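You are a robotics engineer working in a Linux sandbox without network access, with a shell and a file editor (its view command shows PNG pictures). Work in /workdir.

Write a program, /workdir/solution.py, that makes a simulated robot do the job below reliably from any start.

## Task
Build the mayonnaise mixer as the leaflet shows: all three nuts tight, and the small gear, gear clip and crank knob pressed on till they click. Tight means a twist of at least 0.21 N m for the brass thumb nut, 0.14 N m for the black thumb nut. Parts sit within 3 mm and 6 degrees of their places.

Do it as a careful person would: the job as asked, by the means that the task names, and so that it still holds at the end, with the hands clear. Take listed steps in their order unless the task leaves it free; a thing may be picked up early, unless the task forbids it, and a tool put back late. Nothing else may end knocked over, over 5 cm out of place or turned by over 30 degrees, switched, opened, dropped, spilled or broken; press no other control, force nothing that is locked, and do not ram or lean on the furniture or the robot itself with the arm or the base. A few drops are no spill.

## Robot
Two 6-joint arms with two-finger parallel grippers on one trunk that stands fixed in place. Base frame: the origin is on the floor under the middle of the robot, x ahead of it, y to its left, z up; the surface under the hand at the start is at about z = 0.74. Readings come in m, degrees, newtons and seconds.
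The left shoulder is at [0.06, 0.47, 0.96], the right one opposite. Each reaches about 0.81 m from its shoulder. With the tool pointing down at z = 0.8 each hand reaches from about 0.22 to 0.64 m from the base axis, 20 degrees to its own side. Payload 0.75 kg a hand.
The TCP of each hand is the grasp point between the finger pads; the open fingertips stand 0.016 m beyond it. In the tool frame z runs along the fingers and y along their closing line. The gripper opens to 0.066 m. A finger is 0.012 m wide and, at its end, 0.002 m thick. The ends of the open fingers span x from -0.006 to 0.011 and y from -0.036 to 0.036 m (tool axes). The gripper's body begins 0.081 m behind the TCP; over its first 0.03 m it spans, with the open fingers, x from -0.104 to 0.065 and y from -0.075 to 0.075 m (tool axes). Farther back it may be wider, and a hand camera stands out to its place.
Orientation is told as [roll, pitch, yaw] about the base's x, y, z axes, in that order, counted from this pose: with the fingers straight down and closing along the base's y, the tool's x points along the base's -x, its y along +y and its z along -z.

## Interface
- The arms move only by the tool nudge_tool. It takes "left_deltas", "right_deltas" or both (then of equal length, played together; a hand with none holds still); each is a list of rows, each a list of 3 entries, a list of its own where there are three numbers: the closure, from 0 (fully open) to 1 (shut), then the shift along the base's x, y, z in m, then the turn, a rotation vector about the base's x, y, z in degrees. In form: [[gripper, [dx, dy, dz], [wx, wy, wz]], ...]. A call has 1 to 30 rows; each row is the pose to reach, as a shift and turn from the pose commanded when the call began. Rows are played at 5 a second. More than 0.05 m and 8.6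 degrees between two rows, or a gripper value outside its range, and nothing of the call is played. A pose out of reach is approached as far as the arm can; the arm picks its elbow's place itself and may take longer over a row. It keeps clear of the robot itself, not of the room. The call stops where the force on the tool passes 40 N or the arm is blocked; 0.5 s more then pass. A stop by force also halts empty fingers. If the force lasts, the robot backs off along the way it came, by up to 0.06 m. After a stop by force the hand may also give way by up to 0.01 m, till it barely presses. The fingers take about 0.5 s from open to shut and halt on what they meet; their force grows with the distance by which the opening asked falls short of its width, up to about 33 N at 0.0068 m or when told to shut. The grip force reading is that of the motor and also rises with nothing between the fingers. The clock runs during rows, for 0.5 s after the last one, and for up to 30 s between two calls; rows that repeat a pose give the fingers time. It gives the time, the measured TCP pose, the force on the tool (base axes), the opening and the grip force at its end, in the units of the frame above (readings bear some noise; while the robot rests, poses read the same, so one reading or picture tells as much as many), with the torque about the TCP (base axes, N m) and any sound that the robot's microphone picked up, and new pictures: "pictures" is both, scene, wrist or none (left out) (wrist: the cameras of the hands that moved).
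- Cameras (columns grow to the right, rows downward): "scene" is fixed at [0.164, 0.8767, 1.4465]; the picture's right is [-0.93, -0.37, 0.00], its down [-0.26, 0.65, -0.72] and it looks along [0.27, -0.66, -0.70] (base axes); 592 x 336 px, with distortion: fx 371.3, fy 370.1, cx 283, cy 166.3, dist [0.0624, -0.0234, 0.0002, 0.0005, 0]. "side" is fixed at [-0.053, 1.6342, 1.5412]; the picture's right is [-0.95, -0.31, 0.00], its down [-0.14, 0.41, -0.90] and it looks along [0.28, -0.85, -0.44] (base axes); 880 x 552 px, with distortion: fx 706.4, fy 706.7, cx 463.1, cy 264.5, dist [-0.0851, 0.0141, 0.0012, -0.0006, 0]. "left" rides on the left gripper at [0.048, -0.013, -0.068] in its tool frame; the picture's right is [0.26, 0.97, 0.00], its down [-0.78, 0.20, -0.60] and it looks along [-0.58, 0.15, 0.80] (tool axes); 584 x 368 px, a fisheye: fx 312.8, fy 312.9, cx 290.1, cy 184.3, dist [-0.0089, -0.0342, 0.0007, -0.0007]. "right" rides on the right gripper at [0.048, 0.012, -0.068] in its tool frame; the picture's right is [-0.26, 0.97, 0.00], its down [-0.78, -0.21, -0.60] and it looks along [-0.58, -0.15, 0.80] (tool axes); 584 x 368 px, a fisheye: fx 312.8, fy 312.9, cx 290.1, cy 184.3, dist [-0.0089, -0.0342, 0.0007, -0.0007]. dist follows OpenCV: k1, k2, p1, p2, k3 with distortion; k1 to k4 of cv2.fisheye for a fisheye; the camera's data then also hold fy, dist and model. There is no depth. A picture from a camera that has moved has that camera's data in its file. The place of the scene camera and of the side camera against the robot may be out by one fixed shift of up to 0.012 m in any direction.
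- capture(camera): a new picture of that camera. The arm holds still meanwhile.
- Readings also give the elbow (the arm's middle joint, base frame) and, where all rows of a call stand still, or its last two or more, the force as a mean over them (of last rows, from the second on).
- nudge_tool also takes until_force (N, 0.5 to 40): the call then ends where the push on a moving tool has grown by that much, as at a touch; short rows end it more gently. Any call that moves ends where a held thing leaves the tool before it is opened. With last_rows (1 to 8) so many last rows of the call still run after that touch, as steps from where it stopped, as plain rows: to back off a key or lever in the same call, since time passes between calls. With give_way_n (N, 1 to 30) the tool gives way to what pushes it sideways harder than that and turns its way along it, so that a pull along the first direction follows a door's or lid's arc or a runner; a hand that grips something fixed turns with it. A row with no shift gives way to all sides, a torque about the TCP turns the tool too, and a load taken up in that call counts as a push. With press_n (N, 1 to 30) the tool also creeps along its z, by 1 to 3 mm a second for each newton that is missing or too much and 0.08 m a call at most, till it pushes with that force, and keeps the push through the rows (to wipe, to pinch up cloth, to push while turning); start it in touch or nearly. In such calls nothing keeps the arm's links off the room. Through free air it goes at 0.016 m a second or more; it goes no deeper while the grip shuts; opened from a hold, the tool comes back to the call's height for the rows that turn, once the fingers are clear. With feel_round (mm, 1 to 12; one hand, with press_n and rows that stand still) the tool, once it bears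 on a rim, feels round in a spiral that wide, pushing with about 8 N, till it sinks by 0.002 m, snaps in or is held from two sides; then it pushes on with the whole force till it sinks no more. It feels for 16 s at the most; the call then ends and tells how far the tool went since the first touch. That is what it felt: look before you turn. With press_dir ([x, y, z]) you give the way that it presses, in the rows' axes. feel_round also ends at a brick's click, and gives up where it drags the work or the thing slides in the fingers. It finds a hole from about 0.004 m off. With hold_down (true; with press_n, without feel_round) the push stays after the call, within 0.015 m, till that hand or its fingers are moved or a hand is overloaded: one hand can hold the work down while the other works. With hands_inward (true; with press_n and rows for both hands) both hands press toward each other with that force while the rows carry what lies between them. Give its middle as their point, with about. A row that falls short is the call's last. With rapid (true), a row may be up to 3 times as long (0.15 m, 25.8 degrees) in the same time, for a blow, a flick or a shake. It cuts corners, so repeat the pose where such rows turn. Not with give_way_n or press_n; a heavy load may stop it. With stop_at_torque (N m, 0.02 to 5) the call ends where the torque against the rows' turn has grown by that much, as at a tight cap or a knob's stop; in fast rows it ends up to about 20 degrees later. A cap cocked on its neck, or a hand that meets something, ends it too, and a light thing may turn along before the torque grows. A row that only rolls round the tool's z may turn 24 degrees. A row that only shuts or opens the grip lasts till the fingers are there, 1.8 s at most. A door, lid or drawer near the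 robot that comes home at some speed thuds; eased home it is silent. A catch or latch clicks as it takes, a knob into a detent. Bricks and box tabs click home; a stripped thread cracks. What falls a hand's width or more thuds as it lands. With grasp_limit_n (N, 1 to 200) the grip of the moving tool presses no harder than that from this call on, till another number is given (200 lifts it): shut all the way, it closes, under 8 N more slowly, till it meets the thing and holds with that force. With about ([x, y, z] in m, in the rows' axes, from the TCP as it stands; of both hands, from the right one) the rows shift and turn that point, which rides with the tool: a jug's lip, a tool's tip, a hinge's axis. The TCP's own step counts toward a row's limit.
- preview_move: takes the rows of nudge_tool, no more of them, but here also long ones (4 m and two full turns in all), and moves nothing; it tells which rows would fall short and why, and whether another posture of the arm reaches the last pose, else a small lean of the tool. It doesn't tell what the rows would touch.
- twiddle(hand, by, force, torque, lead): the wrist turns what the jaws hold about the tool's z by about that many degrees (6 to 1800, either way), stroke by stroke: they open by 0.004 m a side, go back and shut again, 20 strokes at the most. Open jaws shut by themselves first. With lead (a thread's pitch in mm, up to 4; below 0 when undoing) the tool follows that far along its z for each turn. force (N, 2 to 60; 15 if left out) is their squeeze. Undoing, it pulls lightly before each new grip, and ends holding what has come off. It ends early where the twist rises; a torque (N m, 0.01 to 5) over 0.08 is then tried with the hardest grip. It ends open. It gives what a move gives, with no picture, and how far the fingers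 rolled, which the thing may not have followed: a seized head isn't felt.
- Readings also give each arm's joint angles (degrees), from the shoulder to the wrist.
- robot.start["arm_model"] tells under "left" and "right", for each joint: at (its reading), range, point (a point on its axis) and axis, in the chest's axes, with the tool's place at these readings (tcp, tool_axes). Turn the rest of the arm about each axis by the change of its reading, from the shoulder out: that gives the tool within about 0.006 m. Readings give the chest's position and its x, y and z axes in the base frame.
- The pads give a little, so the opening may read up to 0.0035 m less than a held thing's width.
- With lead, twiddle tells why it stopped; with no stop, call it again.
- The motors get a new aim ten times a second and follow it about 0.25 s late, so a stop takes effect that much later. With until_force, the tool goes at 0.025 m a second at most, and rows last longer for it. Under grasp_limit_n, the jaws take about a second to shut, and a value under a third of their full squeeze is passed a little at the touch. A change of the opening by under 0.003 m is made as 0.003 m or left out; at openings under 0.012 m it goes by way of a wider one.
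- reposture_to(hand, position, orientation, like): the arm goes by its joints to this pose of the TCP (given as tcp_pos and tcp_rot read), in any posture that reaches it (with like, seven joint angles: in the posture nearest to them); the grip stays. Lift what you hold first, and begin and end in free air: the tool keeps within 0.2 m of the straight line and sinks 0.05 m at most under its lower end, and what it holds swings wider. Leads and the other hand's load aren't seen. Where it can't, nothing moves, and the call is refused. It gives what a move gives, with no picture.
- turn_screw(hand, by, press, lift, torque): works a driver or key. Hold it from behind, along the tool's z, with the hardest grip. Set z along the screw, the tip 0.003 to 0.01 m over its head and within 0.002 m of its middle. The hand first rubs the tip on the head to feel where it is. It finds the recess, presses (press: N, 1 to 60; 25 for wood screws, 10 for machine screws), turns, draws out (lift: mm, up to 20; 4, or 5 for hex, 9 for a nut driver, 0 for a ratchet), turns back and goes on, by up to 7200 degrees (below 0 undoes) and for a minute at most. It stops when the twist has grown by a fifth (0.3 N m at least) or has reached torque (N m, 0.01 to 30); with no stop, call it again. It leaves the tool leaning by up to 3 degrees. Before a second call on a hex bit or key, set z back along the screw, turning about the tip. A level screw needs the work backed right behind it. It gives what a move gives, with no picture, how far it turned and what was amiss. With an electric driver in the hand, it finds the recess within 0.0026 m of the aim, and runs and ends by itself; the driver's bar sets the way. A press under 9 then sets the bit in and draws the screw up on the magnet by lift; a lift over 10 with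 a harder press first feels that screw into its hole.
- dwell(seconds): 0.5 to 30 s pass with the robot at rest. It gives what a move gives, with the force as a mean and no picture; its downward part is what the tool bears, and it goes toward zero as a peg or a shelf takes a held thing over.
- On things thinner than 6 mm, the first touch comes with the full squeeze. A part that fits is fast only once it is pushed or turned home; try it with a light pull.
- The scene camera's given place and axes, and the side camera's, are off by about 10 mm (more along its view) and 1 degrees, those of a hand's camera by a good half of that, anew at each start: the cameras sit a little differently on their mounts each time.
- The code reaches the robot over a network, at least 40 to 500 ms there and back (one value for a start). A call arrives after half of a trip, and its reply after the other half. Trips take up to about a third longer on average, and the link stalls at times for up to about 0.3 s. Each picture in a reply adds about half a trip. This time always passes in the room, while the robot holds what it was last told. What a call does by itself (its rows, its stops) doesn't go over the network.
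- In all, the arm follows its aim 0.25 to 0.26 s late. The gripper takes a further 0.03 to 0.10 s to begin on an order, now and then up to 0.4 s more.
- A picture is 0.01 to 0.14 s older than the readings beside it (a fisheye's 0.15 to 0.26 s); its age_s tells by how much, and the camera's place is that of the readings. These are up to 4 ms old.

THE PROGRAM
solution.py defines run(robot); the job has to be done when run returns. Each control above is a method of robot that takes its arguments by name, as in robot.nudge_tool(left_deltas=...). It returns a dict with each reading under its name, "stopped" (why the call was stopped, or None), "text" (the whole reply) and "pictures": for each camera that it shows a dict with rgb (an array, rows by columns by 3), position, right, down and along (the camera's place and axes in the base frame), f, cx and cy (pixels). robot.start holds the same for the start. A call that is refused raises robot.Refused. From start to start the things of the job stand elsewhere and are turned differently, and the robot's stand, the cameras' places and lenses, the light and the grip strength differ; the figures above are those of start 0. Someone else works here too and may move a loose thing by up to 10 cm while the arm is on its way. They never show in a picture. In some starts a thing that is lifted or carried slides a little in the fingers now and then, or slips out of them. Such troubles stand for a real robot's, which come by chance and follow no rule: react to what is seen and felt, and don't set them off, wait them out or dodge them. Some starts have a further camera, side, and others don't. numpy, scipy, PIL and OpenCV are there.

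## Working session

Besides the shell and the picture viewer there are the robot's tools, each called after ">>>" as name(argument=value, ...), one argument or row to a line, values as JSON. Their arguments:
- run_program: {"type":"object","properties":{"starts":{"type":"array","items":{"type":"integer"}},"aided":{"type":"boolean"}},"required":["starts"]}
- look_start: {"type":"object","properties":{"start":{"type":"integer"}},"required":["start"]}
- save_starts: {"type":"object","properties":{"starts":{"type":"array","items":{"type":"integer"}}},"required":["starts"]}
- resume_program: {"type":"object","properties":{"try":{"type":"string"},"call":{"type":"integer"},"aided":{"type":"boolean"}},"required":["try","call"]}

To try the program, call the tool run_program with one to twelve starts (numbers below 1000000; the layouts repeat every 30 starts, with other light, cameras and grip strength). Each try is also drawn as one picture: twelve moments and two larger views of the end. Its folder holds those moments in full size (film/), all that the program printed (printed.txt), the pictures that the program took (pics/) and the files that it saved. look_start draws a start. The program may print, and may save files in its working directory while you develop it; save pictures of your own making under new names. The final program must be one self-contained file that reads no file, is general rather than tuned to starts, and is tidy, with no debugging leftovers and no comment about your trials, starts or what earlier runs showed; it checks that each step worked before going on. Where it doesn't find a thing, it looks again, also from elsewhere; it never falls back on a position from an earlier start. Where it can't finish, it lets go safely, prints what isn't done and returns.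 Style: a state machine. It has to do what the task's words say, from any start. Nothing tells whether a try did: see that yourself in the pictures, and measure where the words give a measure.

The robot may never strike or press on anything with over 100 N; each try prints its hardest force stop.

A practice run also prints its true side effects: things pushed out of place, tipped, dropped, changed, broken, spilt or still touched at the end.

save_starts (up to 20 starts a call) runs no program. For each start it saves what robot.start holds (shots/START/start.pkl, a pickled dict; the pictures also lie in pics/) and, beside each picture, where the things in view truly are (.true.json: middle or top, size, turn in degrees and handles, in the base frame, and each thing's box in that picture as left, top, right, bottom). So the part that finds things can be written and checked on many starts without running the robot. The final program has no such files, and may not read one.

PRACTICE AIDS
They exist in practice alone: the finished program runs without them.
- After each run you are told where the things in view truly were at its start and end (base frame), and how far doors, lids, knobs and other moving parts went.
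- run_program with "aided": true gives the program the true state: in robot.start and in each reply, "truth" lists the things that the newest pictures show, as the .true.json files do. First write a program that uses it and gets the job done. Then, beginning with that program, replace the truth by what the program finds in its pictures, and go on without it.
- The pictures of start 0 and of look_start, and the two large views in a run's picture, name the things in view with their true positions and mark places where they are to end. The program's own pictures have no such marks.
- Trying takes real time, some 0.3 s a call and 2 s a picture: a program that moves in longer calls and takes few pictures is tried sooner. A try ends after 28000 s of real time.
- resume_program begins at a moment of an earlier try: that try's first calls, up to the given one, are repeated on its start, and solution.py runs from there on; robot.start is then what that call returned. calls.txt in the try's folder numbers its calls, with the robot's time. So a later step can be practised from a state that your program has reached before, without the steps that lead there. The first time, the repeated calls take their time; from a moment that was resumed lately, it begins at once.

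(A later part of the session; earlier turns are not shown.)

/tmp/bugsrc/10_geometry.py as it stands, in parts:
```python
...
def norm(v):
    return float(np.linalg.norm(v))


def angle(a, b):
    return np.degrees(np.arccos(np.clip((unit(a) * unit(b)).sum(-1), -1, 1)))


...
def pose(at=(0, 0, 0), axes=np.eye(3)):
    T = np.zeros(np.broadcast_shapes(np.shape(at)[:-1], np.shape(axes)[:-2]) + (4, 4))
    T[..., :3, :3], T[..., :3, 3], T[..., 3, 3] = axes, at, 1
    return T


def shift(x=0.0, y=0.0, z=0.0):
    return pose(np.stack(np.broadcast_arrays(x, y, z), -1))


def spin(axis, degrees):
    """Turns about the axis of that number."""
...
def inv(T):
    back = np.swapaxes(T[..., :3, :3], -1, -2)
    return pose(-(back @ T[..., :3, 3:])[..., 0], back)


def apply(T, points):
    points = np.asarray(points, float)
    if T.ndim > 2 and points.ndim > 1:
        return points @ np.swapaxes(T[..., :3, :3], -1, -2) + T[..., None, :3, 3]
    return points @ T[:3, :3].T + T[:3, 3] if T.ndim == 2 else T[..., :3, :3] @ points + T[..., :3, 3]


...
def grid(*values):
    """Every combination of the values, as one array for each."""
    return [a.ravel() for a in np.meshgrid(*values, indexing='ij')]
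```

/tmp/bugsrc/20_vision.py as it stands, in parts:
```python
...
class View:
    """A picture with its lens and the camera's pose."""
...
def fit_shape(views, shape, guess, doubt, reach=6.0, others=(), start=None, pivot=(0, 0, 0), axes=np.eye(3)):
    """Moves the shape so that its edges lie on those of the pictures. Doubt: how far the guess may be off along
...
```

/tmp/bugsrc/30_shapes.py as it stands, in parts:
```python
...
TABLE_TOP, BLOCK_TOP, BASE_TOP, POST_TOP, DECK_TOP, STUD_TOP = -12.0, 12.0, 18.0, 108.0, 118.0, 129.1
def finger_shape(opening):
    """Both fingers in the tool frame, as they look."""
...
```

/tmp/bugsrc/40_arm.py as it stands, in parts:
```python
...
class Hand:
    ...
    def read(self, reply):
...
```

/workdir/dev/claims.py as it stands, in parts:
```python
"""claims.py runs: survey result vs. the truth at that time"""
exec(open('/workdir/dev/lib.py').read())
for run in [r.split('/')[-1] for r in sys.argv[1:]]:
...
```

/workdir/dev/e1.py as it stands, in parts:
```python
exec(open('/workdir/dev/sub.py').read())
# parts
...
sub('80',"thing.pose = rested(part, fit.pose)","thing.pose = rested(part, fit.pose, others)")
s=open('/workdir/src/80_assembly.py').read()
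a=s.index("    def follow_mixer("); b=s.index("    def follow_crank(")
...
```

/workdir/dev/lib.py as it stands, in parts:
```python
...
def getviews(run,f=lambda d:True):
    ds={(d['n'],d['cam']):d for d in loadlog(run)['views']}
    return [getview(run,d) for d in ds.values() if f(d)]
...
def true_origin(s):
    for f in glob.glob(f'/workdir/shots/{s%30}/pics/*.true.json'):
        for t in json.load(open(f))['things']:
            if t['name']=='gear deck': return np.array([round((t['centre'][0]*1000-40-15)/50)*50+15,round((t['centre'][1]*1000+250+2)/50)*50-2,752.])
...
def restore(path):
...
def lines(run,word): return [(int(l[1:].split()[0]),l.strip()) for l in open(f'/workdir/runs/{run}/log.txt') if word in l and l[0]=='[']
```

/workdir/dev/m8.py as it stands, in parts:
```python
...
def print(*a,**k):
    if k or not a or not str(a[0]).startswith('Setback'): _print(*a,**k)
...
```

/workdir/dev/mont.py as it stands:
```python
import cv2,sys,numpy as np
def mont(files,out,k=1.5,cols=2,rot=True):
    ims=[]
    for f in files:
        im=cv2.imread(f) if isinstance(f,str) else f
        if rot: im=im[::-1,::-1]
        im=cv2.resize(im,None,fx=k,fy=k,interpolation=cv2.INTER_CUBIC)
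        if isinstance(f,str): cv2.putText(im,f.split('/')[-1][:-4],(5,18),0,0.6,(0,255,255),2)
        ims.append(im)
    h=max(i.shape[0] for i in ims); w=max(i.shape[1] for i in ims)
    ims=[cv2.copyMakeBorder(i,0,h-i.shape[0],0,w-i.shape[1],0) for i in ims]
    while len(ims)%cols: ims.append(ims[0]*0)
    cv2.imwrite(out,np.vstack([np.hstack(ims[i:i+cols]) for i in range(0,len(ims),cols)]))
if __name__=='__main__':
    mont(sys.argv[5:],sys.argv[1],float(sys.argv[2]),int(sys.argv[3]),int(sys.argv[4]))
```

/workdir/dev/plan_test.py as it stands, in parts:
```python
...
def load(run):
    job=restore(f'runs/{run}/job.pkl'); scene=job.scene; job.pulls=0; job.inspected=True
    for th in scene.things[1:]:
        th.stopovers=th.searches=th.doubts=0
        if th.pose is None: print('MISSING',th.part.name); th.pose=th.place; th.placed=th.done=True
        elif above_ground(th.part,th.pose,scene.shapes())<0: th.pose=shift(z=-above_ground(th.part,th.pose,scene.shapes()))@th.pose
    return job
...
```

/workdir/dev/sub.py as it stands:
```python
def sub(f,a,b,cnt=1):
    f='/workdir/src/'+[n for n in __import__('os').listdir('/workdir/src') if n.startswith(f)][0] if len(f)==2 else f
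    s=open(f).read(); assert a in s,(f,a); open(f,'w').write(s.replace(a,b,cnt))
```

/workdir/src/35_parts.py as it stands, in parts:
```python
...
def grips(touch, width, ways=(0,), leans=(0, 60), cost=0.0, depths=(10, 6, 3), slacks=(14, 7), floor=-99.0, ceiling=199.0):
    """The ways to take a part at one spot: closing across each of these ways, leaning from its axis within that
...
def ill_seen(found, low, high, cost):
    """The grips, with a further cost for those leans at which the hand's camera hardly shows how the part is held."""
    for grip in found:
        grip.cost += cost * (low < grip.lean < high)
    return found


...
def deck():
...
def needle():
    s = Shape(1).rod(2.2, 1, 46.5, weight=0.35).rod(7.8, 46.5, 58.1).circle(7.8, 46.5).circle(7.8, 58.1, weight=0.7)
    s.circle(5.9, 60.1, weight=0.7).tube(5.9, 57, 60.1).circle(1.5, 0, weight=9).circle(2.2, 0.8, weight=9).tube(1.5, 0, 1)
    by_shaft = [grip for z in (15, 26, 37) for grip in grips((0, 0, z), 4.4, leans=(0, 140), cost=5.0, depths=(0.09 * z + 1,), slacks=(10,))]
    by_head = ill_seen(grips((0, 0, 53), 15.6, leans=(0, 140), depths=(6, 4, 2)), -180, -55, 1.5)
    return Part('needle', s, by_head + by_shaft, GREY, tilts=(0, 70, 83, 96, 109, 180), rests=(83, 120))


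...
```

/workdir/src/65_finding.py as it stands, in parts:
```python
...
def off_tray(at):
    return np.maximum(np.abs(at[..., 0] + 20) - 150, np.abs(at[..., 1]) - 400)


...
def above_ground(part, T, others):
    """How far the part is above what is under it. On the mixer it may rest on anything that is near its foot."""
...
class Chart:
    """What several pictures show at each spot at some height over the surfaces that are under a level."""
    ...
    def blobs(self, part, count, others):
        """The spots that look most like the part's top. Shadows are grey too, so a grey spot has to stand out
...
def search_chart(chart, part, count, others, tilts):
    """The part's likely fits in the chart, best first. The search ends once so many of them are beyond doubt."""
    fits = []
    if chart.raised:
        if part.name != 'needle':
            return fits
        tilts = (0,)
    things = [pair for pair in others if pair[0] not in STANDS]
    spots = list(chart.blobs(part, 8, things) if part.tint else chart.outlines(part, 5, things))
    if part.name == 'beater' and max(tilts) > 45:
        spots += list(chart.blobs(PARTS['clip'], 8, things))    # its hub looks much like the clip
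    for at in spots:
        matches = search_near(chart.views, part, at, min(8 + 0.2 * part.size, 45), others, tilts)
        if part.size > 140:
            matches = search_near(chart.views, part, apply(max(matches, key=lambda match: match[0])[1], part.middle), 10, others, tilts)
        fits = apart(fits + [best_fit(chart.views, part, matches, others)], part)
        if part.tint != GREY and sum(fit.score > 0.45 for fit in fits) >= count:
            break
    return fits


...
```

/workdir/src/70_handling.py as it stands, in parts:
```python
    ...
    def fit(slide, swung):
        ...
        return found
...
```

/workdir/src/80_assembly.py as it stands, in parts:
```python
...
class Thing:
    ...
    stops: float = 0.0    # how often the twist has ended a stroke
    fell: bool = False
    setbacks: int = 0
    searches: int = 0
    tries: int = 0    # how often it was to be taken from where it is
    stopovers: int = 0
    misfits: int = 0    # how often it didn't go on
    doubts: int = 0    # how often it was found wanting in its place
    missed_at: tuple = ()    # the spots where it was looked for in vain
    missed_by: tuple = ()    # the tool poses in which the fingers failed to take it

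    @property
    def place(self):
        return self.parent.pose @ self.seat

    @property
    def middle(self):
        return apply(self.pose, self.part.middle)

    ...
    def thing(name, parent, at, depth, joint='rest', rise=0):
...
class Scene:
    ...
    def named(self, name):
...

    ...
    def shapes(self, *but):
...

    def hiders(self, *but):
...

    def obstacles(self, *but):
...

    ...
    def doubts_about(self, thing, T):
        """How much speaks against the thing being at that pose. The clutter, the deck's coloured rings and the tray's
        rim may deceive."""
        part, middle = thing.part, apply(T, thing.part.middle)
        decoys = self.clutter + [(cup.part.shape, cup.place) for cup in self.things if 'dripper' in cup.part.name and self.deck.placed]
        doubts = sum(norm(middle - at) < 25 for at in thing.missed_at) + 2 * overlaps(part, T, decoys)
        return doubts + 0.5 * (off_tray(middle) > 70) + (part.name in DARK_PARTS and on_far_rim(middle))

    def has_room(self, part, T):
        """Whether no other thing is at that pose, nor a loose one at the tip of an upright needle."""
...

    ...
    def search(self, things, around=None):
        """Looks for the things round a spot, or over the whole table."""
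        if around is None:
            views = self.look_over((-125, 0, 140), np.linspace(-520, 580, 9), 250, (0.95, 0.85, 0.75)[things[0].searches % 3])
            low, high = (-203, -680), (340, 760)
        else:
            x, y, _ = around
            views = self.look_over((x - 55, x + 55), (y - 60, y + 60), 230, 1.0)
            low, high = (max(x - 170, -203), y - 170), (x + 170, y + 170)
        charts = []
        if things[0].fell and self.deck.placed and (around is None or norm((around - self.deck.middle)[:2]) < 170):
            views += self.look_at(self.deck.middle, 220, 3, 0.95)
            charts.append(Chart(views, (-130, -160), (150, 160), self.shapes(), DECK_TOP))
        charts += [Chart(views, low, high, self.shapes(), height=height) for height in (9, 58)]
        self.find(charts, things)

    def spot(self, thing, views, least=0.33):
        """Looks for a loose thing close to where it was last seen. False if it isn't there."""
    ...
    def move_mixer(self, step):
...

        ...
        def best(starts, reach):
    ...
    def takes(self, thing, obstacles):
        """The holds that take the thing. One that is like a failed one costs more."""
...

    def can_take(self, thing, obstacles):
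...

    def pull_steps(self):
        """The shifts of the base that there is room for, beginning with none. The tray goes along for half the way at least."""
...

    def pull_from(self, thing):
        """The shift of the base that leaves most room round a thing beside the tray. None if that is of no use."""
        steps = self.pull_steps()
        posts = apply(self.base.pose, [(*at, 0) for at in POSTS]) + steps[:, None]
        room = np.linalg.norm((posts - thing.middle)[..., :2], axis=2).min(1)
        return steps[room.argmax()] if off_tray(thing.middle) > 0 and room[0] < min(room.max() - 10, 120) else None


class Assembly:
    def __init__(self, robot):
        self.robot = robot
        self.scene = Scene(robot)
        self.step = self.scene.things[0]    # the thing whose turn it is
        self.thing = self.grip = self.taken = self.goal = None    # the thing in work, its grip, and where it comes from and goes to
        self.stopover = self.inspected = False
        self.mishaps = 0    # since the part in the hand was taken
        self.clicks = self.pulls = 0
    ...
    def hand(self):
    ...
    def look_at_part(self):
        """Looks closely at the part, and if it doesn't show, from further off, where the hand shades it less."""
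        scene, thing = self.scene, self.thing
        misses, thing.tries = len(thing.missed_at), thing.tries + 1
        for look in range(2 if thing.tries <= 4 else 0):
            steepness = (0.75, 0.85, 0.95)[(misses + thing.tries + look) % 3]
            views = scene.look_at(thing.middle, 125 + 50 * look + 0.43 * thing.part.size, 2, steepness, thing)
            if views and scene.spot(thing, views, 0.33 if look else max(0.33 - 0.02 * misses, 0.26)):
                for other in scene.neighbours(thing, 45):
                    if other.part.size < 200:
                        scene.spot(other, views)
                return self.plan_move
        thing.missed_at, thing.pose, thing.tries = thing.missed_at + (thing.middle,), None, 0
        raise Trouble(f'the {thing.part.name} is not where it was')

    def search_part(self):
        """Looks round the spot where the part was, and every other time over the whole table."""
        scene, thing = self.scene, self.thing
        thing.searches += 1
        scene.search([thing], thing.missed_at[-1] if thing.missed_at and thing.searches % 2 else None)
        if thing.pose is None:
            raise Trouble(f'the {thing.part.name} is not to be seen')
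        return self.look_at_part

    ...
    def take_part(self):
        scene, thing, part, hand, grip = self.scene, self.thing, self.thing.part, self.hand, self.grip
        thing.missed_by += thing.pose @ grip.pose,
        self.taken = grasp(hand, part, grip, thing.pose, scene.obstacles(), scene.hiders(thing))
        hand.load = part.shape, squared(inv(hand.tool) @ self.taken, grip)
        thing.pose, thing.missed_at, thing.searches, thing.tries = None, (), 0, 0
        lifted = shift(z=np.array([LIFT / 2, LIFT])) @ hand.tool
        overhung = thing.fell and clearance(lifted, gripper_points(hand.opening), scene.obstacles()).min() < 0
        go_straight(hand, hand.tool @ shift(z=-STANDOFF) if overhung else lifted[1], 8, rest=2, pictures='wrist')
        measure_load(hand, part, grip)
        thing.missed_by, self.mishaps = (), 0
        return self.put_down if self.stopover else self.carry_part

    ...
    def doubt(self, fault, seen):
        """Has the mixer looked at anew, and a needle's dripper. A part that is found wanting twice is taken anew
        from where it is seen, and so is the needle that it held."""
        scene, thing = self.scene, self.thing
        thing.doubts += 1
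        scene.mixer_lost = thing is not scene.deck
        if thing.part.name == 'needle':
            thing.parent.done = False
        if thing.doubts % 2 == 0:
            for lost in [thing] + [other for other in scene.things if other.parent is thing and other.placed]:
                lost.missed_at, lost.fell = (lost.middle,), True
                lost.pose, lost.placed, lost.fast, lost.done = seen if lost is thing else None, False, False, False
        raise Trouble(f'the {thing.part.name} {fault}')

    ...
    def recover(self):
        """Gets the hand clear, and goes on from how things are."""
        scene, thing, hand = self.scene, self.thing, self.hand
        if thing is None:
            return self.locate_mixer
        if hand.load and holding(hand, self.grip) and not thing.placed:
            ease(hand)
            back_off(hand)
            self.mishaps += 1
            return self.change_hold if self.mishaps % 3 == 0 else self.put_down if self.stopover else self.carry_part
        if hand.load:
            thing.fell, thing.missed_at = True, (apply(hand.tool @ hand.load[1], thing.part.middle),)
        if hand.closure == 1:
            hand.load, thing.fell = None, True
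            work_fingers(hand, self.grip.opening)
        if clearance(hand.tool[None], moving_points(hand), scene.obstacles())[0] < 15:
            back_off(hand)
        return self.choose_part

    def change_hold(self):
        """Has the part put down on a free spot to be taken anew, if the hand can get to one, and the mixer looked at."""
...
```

View /workdir/v/a.png

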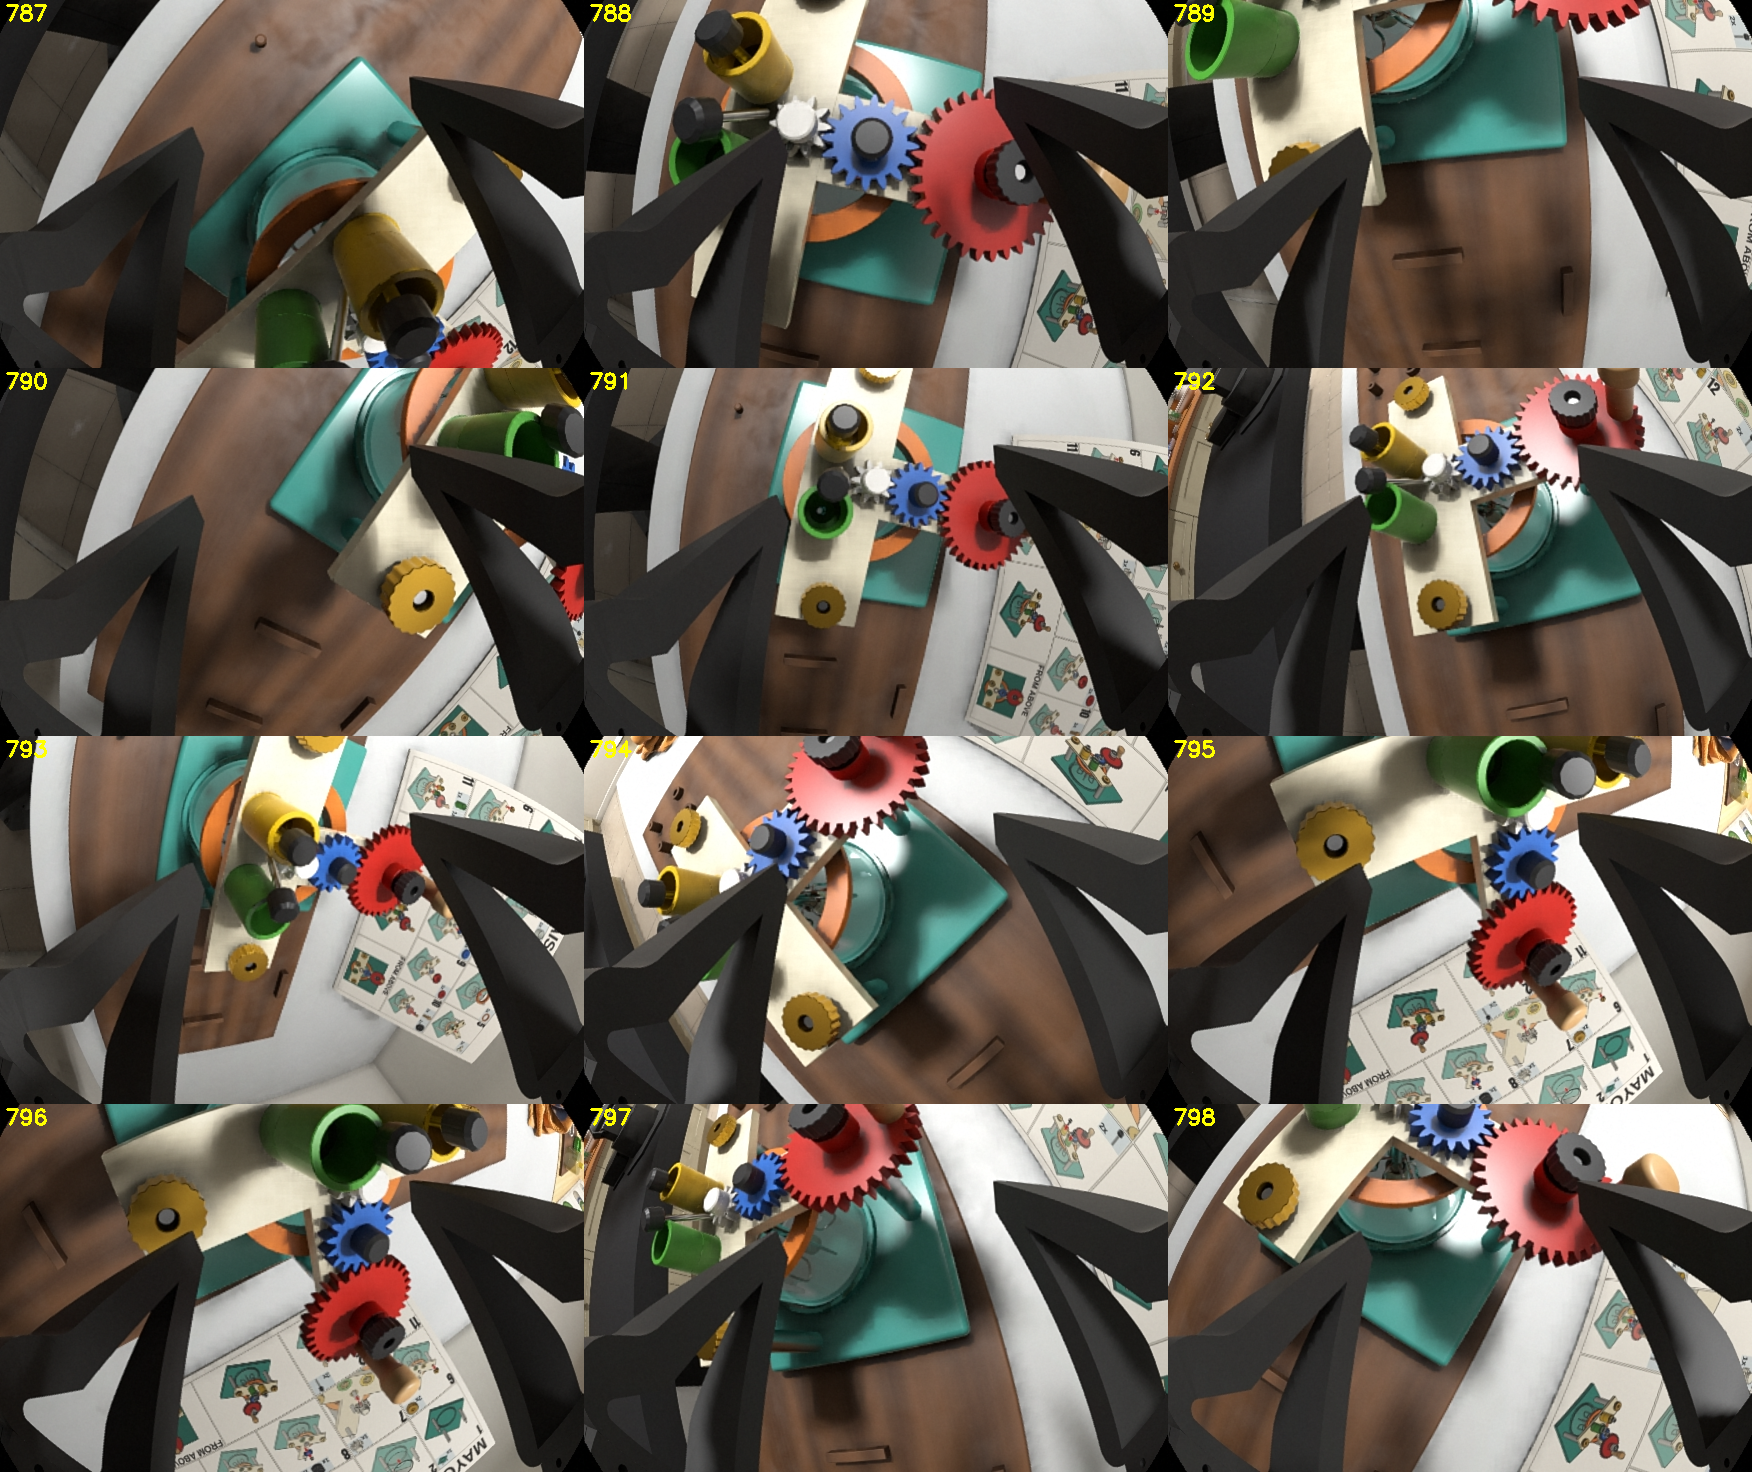

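```bash
cd /workdir; export OMP_NUM_THREADS=1 OPENBLAS_NUM_THREADS=1; python3 - <<'E'
exec(open('/workdir/dev/sub.py').read())
sub('80','''            charts.append(Chart(views, (-130, -160), (150, 160), self.shapes(), DECK_TOP))
''','''            charts += [Chart(views, (-130, -160), (150, 160), self.shapes(), DECK_TOP, height) for height in (9, 54)]
''')
sub('65','''        tilts = (0,)
    things =''','''        tilts = (0, 14)
    things =''')
sub('35',"by_head = ill_seen(grips((0, 0, 53), 15.6, leans=(0, 140), depths=(6, 4, 2)), -180, -55, 1.5)","by_head = ill_seen(ill_seen(grips((0, 0, 53), 15.6, leans=(0, 140), depths=(6, 4, 2)), -180, -55, 1.5), 15, 55, 4.5)")
sub('80','''            return self.change_hold if self.mishaps % 3 == 0 else self.put_down if self.stopover else self.carry_part
''','''            anew = self.mishaps % 3 == 0 or thing.part.name == 'needle' and thing.misfits
            return self.change_hold if anew else self.put_down if self.stopover else self.carry_part
''')
E
cat > dev/rawview.py <<'E'
import json
def rawview(run,n,sc,O,opening=66):
    f=glob.glob(f'runs/{run}/pics/{n:03d}_*t.json')[0]; p=json.load(open(f)); p['rgb']=cv2.imread(f[:-4]+'png')[:,:,::-1].copy(); v=View(p); hand=sc.hands['right' in f]
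    v.pose=pose(-O)@v.pose; v.blockers=[(finger_shape(opening),inv(hand.told_mount))]; v.hand=hand; P=v.pose.copy(); best=None
    for a,b,c in zip(*grid((-4,0,4),(-4,0,4),(-4,0,4))):
        v.pose=P@spin(0,a)@spin(1,b)@spin(2,c); fit=fit_shape([v],sc.deck.part.shape,sc.deck.pose,[10,10,10,3,3,3],18,sc.hiders(sc.deck))
        if best is None or fit.score>best[0]: best=fit.score,sc.deck.pose@inv(fit.pose)@v.pose
    v.pose=best[1]; v.q=best[0]; return v
E
cat > /tmp/chk.py <<'E'
exec(open('/workdir/dev/lib.py').read()); exec(open('dev/rawview.py').read())
VERBOSE=True
job,state=restore(sorted(glob.glob('runs/037_start385/ck/*.pkl'),key=lambda f:int(os.path.basename(f)[:-4]))[-1]); sc=job.scene; th=sc.things[-1]; th.missed_at=(th.middle,); th.placed=False; th.pose=None; th.fell=True
sc.move_mixer(shift(-1,-6,POST_TOP)@spin(2,-4)@inv(sc.deck.pose))
for t in sc.things:
    if t.joint=='screw': t.pose=t.place
vs=[rawview('038_start205',n,sc,true_origin(25)) for n in range(787,794)]; print([round(v.q,2) for v in vs])
sc.look_over=lambda *a:[v for v in vs[:4] if v.q>0.5]; sc.look_at=lambda *a,**k:vs[4:]; th.searches=1
t=time.process_time(); sc.search([th],th.missed_at[-1]); print(None if th.pose is None else (th.middle.round(),angle(th.pose[:3,2],Z)),time.process_time()-t)
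print(sc.spot(th,[vs[1],vs[4]]))
run='037_start371'; job,state=restore(f'runs/{run}/ck/{lines(run,"STATE search_part needle")[0][0]}.pkl'); sc=job.scene; th=job.thing
n=lines(run,"STATE search_part needle")[0][0]; vs=getviews(run,lambda d:n<d['n']<=512); print(len(vs))
sc.look_over=lambda *a:vs[:4]; sc.look_at=lambda *a,**k:vs[4:]; th.searches=1
sc.search([th],th.missed_at[-1]); print(None if th.pose is None else (th.middle.round(),angle(th.pose[:3,2],Z)))
# change of hold after the misfit
job,state=restore(f'runs/{run}/ck/{[n for n,_ in lines(run,"STATE carry_part needle") if n>476][0]}.pkl'); print(job.change_hold().__name__,job.goal[:3,3].round(),angle(job.goal[:3,2],Z))
E
python3 /tmp/chk.py
```

```text
[0.5, 0.73, 0.85, 0.57, 0.72, 0.74, 0.76]
claim needle 0.45 [-124.68  129.54    8.83] True
(array([-125.,  130.,    9.]), np.float64(98.1566488600094)) 35.47383741
spot needle 0.08 85 [-17.25 -17.78  41.44] 7.31 0.25
False
7
claim needle 0.46 [-32.28  11.69 165.28] True
(array([-32.,  12., 165.]), np.float64(9.905731106878106))
put_down [ 49. 278.   2.] 83.0
```

```bash
cd /workdir; export OMP_NUM_THREADS=1 OPENBLAS_NUM_THREADS=1; cat > /tmp/chk2.py <<'E'
exec(open('/workdir/dev/lib.py').read()); exec(open('dev/rawview.py').read())
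VERBOSE=True
job,state=restore(sorted(glob.glob('runs/037_start385/ck/*.pkl'),key=lambda f:int(os.path.basename(f)[:-4]))[-1]); sc=job.scene; th=sc.things[-1]; th.missed_at=(th.middle,); th.placed=False; th.pose=None; th.fell=True
sc.move_mixer(shift(-1,-6,POST_TOP)@spin(2,-4)@inv(sc.deck.pose))
for t in sc.things:
    if t.joint=='screw': t.pose=t.place
vs=[rawview('038_start205',n,sc,true_origin(25)) for n in range(788,794)]
ch=Chart(vs,(-130,-160),(150,160),sc.shapes(),DECK_TOP,54); part=th.part; others=sc.hiders()+sc.clutter
print(ch.blobs(part,8,sc.shapes()).round())
for f in search_chart(ch,part,2,others,th.tilts): print(round(f.score,2),f.count,apply(f.pose,part.middle).round(),angle(f.pose[:3,2],Z).round(),sc.doubts_about(th,f.pose),sc.has_room(part,f.pose),above_ground(part,f.pose,others))
E
python3 /tmp/chk2.py
```

```text
[[-30. -15. 172.]
 [ 98. -20. 172.]]
0.52 344 [-29. -14. 167.] 19.0 1.0 True 0.0
0.24 142 [ 88. -17. 160.] 22.0 0.0 True 0.0
```

```bash
cd /workdir; export OMP_NUM_THREADS=1 OPENBLAS_NUM_THREADS=1; python3 - <<'E'
exec(open('/workdir/dev/sub.py').read())
s=open('src/80_assembly.py').read()
a=s.index("    def pull_from(self, thing):"); b=s.index("class Assembly:")
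s=s[:a]+'''    def pull_from(self, thing):
        """The shift of the base that soonest lets the hands take a thing beside the tray. None if there is no such shift."""
        placed, steps = [other for other in self.things if other.placed], self.pull_steps()
        steps = steps[np.unique((steps @ spin(2, np.arange(90, 271, 15))[:, :3, 0].T).argmax(0))] if off_tray(thing.middle) > 0 else []
        best = None
        for share in (1.0, 0.8, 0.6, 0.4):
            steps = [step for step in steps if self.can_take(
                thing, self.obstacles(*placed) + [(other.part.shape, pose(share * step) @ other.pose) for other in placed])]
            best = steps[len(steps) // 2] if steps else best
        return best


'''+s[b:]
open('src/80_assembly.py','w').write(s)
sub('80','''    missed_at: tuple = ()    # the spots where it was looked for in vain
''','''    lost_at: np.ndarray = None    # where it was last known to be
    missed_at: tuple = ()    # the spots where it was looked for in vain
''')
sub('80','norm(middle - at) < 25 for at','norm(middle - at) < 16 for at')
sub('80','''        thing.missed_at, thing.pose, thing.tries = thing.missed_at + (thing.middle,), None, 0
''','''        thing.lost_at, thing.missed_at = thing.middle if thing.lost_at is None else thing.lost_at, thing.missed_at + (thing.middle,)
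        thing.pose, thing.tries = None, 0
''')
sub('80','thing.missed_at[-1] if thing.missed_at and thing.searches % 2 else None','thing.lost_at if thing.searches % 2 else None')
sub('80','thing.pose, thing.missed_at, thing.searches, thing.tries = None, (), 0, 0','thing.pose, thing.lost_at, thing.missed_at, thing.searches, thing.tries = None, None, (), 0, 0')
sub('80','lost.missed_at, lost.fell = (lost.middle,), True','lost.lost_at, lost.fell = lost.middle, True')
sub('80','thing.fell, thing.missed_at = True, (apply(hand.tool @ hand.load[1], thing.part.middle),)','thing.fell, thing.lost_at = True, apply(hand.tool @ hand.load[1], thing.part.middle)')
E
grep -n "missed_at\|lost_at" src/*.py | cut -c1-190
cat > /tmp/chk3.py <<'E'
exec(open('/workdir/dev/lib.py').read())
job,state=restore('runs/037_start389/ck/235.pkl'); sc=job.scene; th=sc.named('small gear'); T0=th.pose.copy()
for x,y in ((173,-24),(150,0),(170,0),(170,40),(150,40),(170,80),(150,80),(170,120),(190,0)):
    th.pose=T0; th.pose=pose(np.array([x,y,th.middle[2]])-th.middle)@T0; t=time.process_time(); p=sc.pull_from(th); print(x,y,p,round(time.process_time()-t,1))
E
python3 /tmp/chk3.py & python3 /tmp/chk.py 2>&1 | tail -8; wait
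```

```text
src/80_assembly.py:35:    lost_at: np.ndarray = None    # where it was last known to be
src/80_assembly.py:36:    missed_at: tuple = ()    # the spots where it was looked for in vain
src/80_assembly.py:49:        return self.part.tilts + (self.part.tumbles if self.fell or len(self.missed_at) + self.searches > 2 else ())
src/80_assembly.py:156:        doubts = sum(norm(middle - at) < 16 for at in thing.missed_at) + 2 * overlaps(part, T, decoys)
src/80_assembly.py:170:                count = sum(other.part is part for other in wanted) + len(thing.missed_at)
src/80_assembly.py:414:        misses, thing.tries = len(thing.missed_at), thing.tries + 1
src/80_assembly.py:423:        thing.lost_at, thing.missed_at = thing.middle if thing.lost_at is None else thing.lost_at, thing.missed_at + (thing.middle,)
src/80_assembly.py:431:        scene.search([thing], thing.lost_at if thing.searches % 2 else None)
src/80_assembly.py:538:        thing.pose, thing.lost_at, thing.missed_at, thing.searches, thing.tries = None, None, (), 0, 0
src/80_assembly.py:760:                lost.lost_at, lost.fell = lost.middle, True
src/80_assembly.py:778:            thing.fell, thing.lost_at = True, apply(hand.tool @ hand.load[1], thing.part.middle)
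173 -24 [-12.68  27.19   0.  ] 0.6
150 0 None 0.4
170 0 None 0.4
170 40 None 0.4
150 40 None 0.4
170 80 None 0.3
150 80 None 0.3
170 120 None 0.3
190 0 None 0.4
claim needle 0.45 [-124.68  129.54    8.83] True
(array([-125.,  130.,    9.]), np.float64(98.1566488600094)) 35.989163770000005
spot needle 0.08 85 [-17.25 -17.78  41.44] 7.31 0.25
False
7
claim needle 0.46 [-32.28  11.69 165.28] True
(array([-32.,  12., 165.]), np.float64(9.905731106878106))
put_down [ 49. 278.   2.] 83.0
```

```bash
cd /workdir; export OMP_NUM_THREADS=1 OPENBLAS_NUM_THREADS=1; python3 - <<'E'
exec(open('/workdir/dev/sub.py').read())
sub('80','''                        scene.spot(other, views)
                return self.plan_move
''','''                        scene.spot(other, views)
                thing.lost_at = None
                return self.plan_move
''')
sub('80','thing.pose, thing.lost_at, thing.missed_at, thing.searches, thing.tries = None, None, (), 0, 0','thing.pose, thing.missed_at, thing.searches, thing.tries = None, (), 0, 0')
sub('80','''        thing.lost_at, thing.missed_at = thing.middle if thing.lost_at is None else thing.lost_at, thing.missed_at + (thing.middle,)
        thing.pose, thing.tries = None, 0
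''','''        if thing.lost_at is None:
            thing.lost_at = thing.middle
        thing.missed_at, thing.pose, thing.tries = thing.missed_at + (thing.middle,), None, 0
''')
E
sed -i 's/th.missed_at=(th.middle,)/th.lost_at=th.middle/; 0,/th.missed_at\[-1\]/s//th.lost_at/' /tmp/chk.py
cat >> /tmp/chk3.py <<'E'
steps=sc.pull_steps(); print(steps[np.unique((steps @ spin(2, np.arange(90, 271, 15))[:, :3, 0].T).argmax(0))].round()[:,:2].tolist())
placed=[t for t in sc.things if t.placed]
for x,y in ((150,0),(170,0),(170,40),(150,80),(170,120)):
    th.pose=T0; th.pose=pose(np.array([x,y,th.middle[2]])-th.middle)@T0
    print(x,y,[w for w in range(90,271,15) if sc.can_take(th,sc.obstacles(*placed)+[(o.part.shape,pose(42*spin(2,w)[:3,0])@o.pose) for o in placed])])
E
python3 /tmp/chk3.py | tail -6 & python3 /tmp/chk.py 2>&1 | tail -10; wait; cat runs/038_start2{01,04,07,10,11,12}/printed.txt | grep -c Setback
```

```text
[[-13.0, 27.0], [-26.0, 2.0], [-26.0, -22.0], [-25.0, -25.0], [-10.0, -37.0]]
150 0 [90, 105, 120]
170 0 [90, 105, 120, 150]
170 40 []
150 80 []
170 120 []
[0.5, 0.73, 0.85, 0.57, 0.72, 0.74, 0.76]
claim needle 0.52 [-29.07 -14.37 167.12] True
claim needle 0.45 [-124.68  129.54    8.83] False
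(array([-29., -14., 167.]), np.float64(18.771988690385697)) 35.59434819
spot needle 0.61 362 [-0.18 -0.23 -0.64] 18.88 0.0
True
7
claim needle 0.46 [-32.28  11.69 165.28] True
(array([-32.,  12., 165.]), np.float64(9.905731106878106))
put_down [ 49. 278.   2.] 83.0
18
```

```bash
cd /workdir; export OMP_NUM_THREADS=1 OPENBLAS_NUM_THREADS=1; cat dev/drop_test.py; cat > /tmp/chk.py <<'E'
exec(open('/workdir/dev/lib.py').read())
VERBOSE=True
run='037_start384'; n=[n for n,_ in lines(run,'STATE plan_move beater') if n>74][0]
job,state=restore(f'runs/{run}/ck/{n}.pkl'); sc=job.scene; th=job.thing; print(state,th.middle.round(),th.pose[:3,2].round(2),apply(th.pose,(0,0,70)).round(),apply(th.pose,(0,0,105)).round())
def best():
    h=min(sc.takes(th,sc.obstacles()),key=lambda h:h.cost); return f'{h.cost:.1f} {h.hand.name} {h.grip.lean} {h.grip.touch}'
print(best())
g0=th.part.grips
th.part.grips=g0+grips((0,0,70),13.6,(0,15,30,45),(100,140),2.0,(7,4),(16,)); print(best())
th.part.grips=g0+grips((0,0,100),7.5,(0,15,30,45),(44,140),4.0,(6,),(16,)); print(best())
th.part.grips=g0+grips((0,0,85),7.5,(0,15,30,45),(44,140),4.0,(6,),(16,)); print(best())
th.part.grips=g0+grips((35.2,0,26),1.8,(0,),(44,140),4.0,(4,),(16,)); print(best())
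E
python3 /tmp/chk.py
```

```text
"""drop_test.py N out runs... : the planner with each part dropped at random on its way"""
import io
_src=open('/workdir/dev/plan_test.py').read(); exec(_src[:_src.index("if __name__")])
def clone(job):
    b=io.BytesIO(); _P(b).dump(job); b.seek(0); return _U(b).load()
TILTS={'brass nut':(0,0,180,180,149,90),'black nut':(0,0,180,180,149,90),'small gear':(0,0,123,123,180,90),'middle gear':(0,),'clip':(0,90,90,180),
       'large gear':(0,),'knob':(85,),'oil dripper':(90,),'lemon dripper':(90,),'needle':(83,),'beater':(0,90,102),'collar':(0,),'jar':(0,)}
def gap_to(sc,th,T):
    skin=apply(T,th.part.shape.skin); oth=[p for p in sc.hiders(th)+sc.clutter if p[0] is not BASE]
    base=[(BASE,shift(z=-0.0)@sc.base.pose)]
    return min(distances(np.vstack([skin,apply(T,th.part.core)]),oth+base,10).min(), distances(np.vstack([apply(S,s.skin) for s,S in sc.hiders(th)]),[(th.part.shape,T)],10).min())
def settle_at(sc,th,R,xy):
    T=pose((*xy,0))@R; skin=apply(T,th.part.shape.skin); m=apply(T,th.part.middle)
    g=ground_at(np.array([*m[:2],20.0]),sc.shapes())
    T=shift(z=g+0.01-skin[:,2].min())@T; skin=apply(T,th.part.shape.skin)
    if (skin[:,2]-ground_at(skin)).min()<-0.01 or gap_to(sc,th,T)<0.2: return None
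    if norm(m[:2]-sc.base.pose[:2,3])<58 and th.part.name not in('jar',): return None
    return T
def dropped(sc,th,rng):
    for _ in range(200):
        share=rng.choice([0,rng.uniform(0,0.95),rng.uniform(0,0.95)]); xy=(th.middle+share*(th.place[:3,3]-th.middle))[:2]+rng.normal(0,12+30*(share>0),2)
        tilt=rng.choice(TILTS[th.part.name]); R=spin(2,rng.uniform(0,360))@spin(1,tilt)@spin(2,th.part.period/2 if tilt else 0)@pose(-th.part.middle)
        T=settle_at(sc,th,R,xy)
        if T is None or xy[0]<-200: continue
        if 45<tilt<135 and rng.random()<0.6:
            way=unit(np.cross(T[:3,2],Z))[:2]
            for k in range(1,int(rng.uniform(10,60))):
                T2=settle_at(sc,th,R,xy+2*k*way)
                if T2 is None or abs(T2[2,3]-T[2,3])>1 and T2[2,3]>T[2,3] or (xy+2*k*way)[0]<-200: break
                T=T2
        return T
def attempt(job,k,T):
    j=clone(job); th=j.scene.things[k]; th.pose=T; th.fell=True
    s,_=play(j,lambda j,name: th.done); return s
if __name__=='__main__':
  out=sys.argv[2]; os.makedirs(out,exist_ok=True)
  for run in sys.argv[3:]:
    rng=np.random.default_rng(int(run.split('start')[1])); job=load(run); t0=time.time(); n=0
    for k in range(1,len(job.scene.things)):
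        play(job,lambda j,name: j.step is j.scene.things[k] and name=='look_at_part' and j.thing is j.step)
        th=job.scene.things[k]
        if th.done or th.part.name=='deck': continue
        with open(f'{out}/{run[-2:]}_{k}.job','wb') as f: _P(f).dump(job)
        cases=[]
        for _ in range(int(sys.argv[1])):
            T=dropped(job.scene,th,rng)
            if T is None: continue
            s=attempt(job,k,T); n+=1; cases.append((T,s))
            print('FAIL' if 'FAIL' in s else 'ok  ',run[-2:],k,len(cases)-1,th.part.name,apply(T,th.part.middle).round(),round(angle(T[:3,2],Z)),round(heading(T[:3,2])),f'gap {gap_to(job.scene,th,T):.1f}',s[:110],flush=True)
        pickle.dump(cases,open(f'{out}/{run[-2:]}_{k}.cases','wb'))
    print(run[-2:],n,f'{time.time()-t0:.0f}s',flush=True)
look_at_part [-39. 106.  32.] [-0.22 -0.97 -0.14] [-42.  93.  30.] [-50.  60.  25.]
inf left 0 [ 0.  0. 70.]
4.6 left -100 [ 0.  0. 70.]
inf left 0 [ 0.  0. 70.]
inf left 0 [ 0.  0. 70.]
inf left 0 [ 0.  0. 70.]
```

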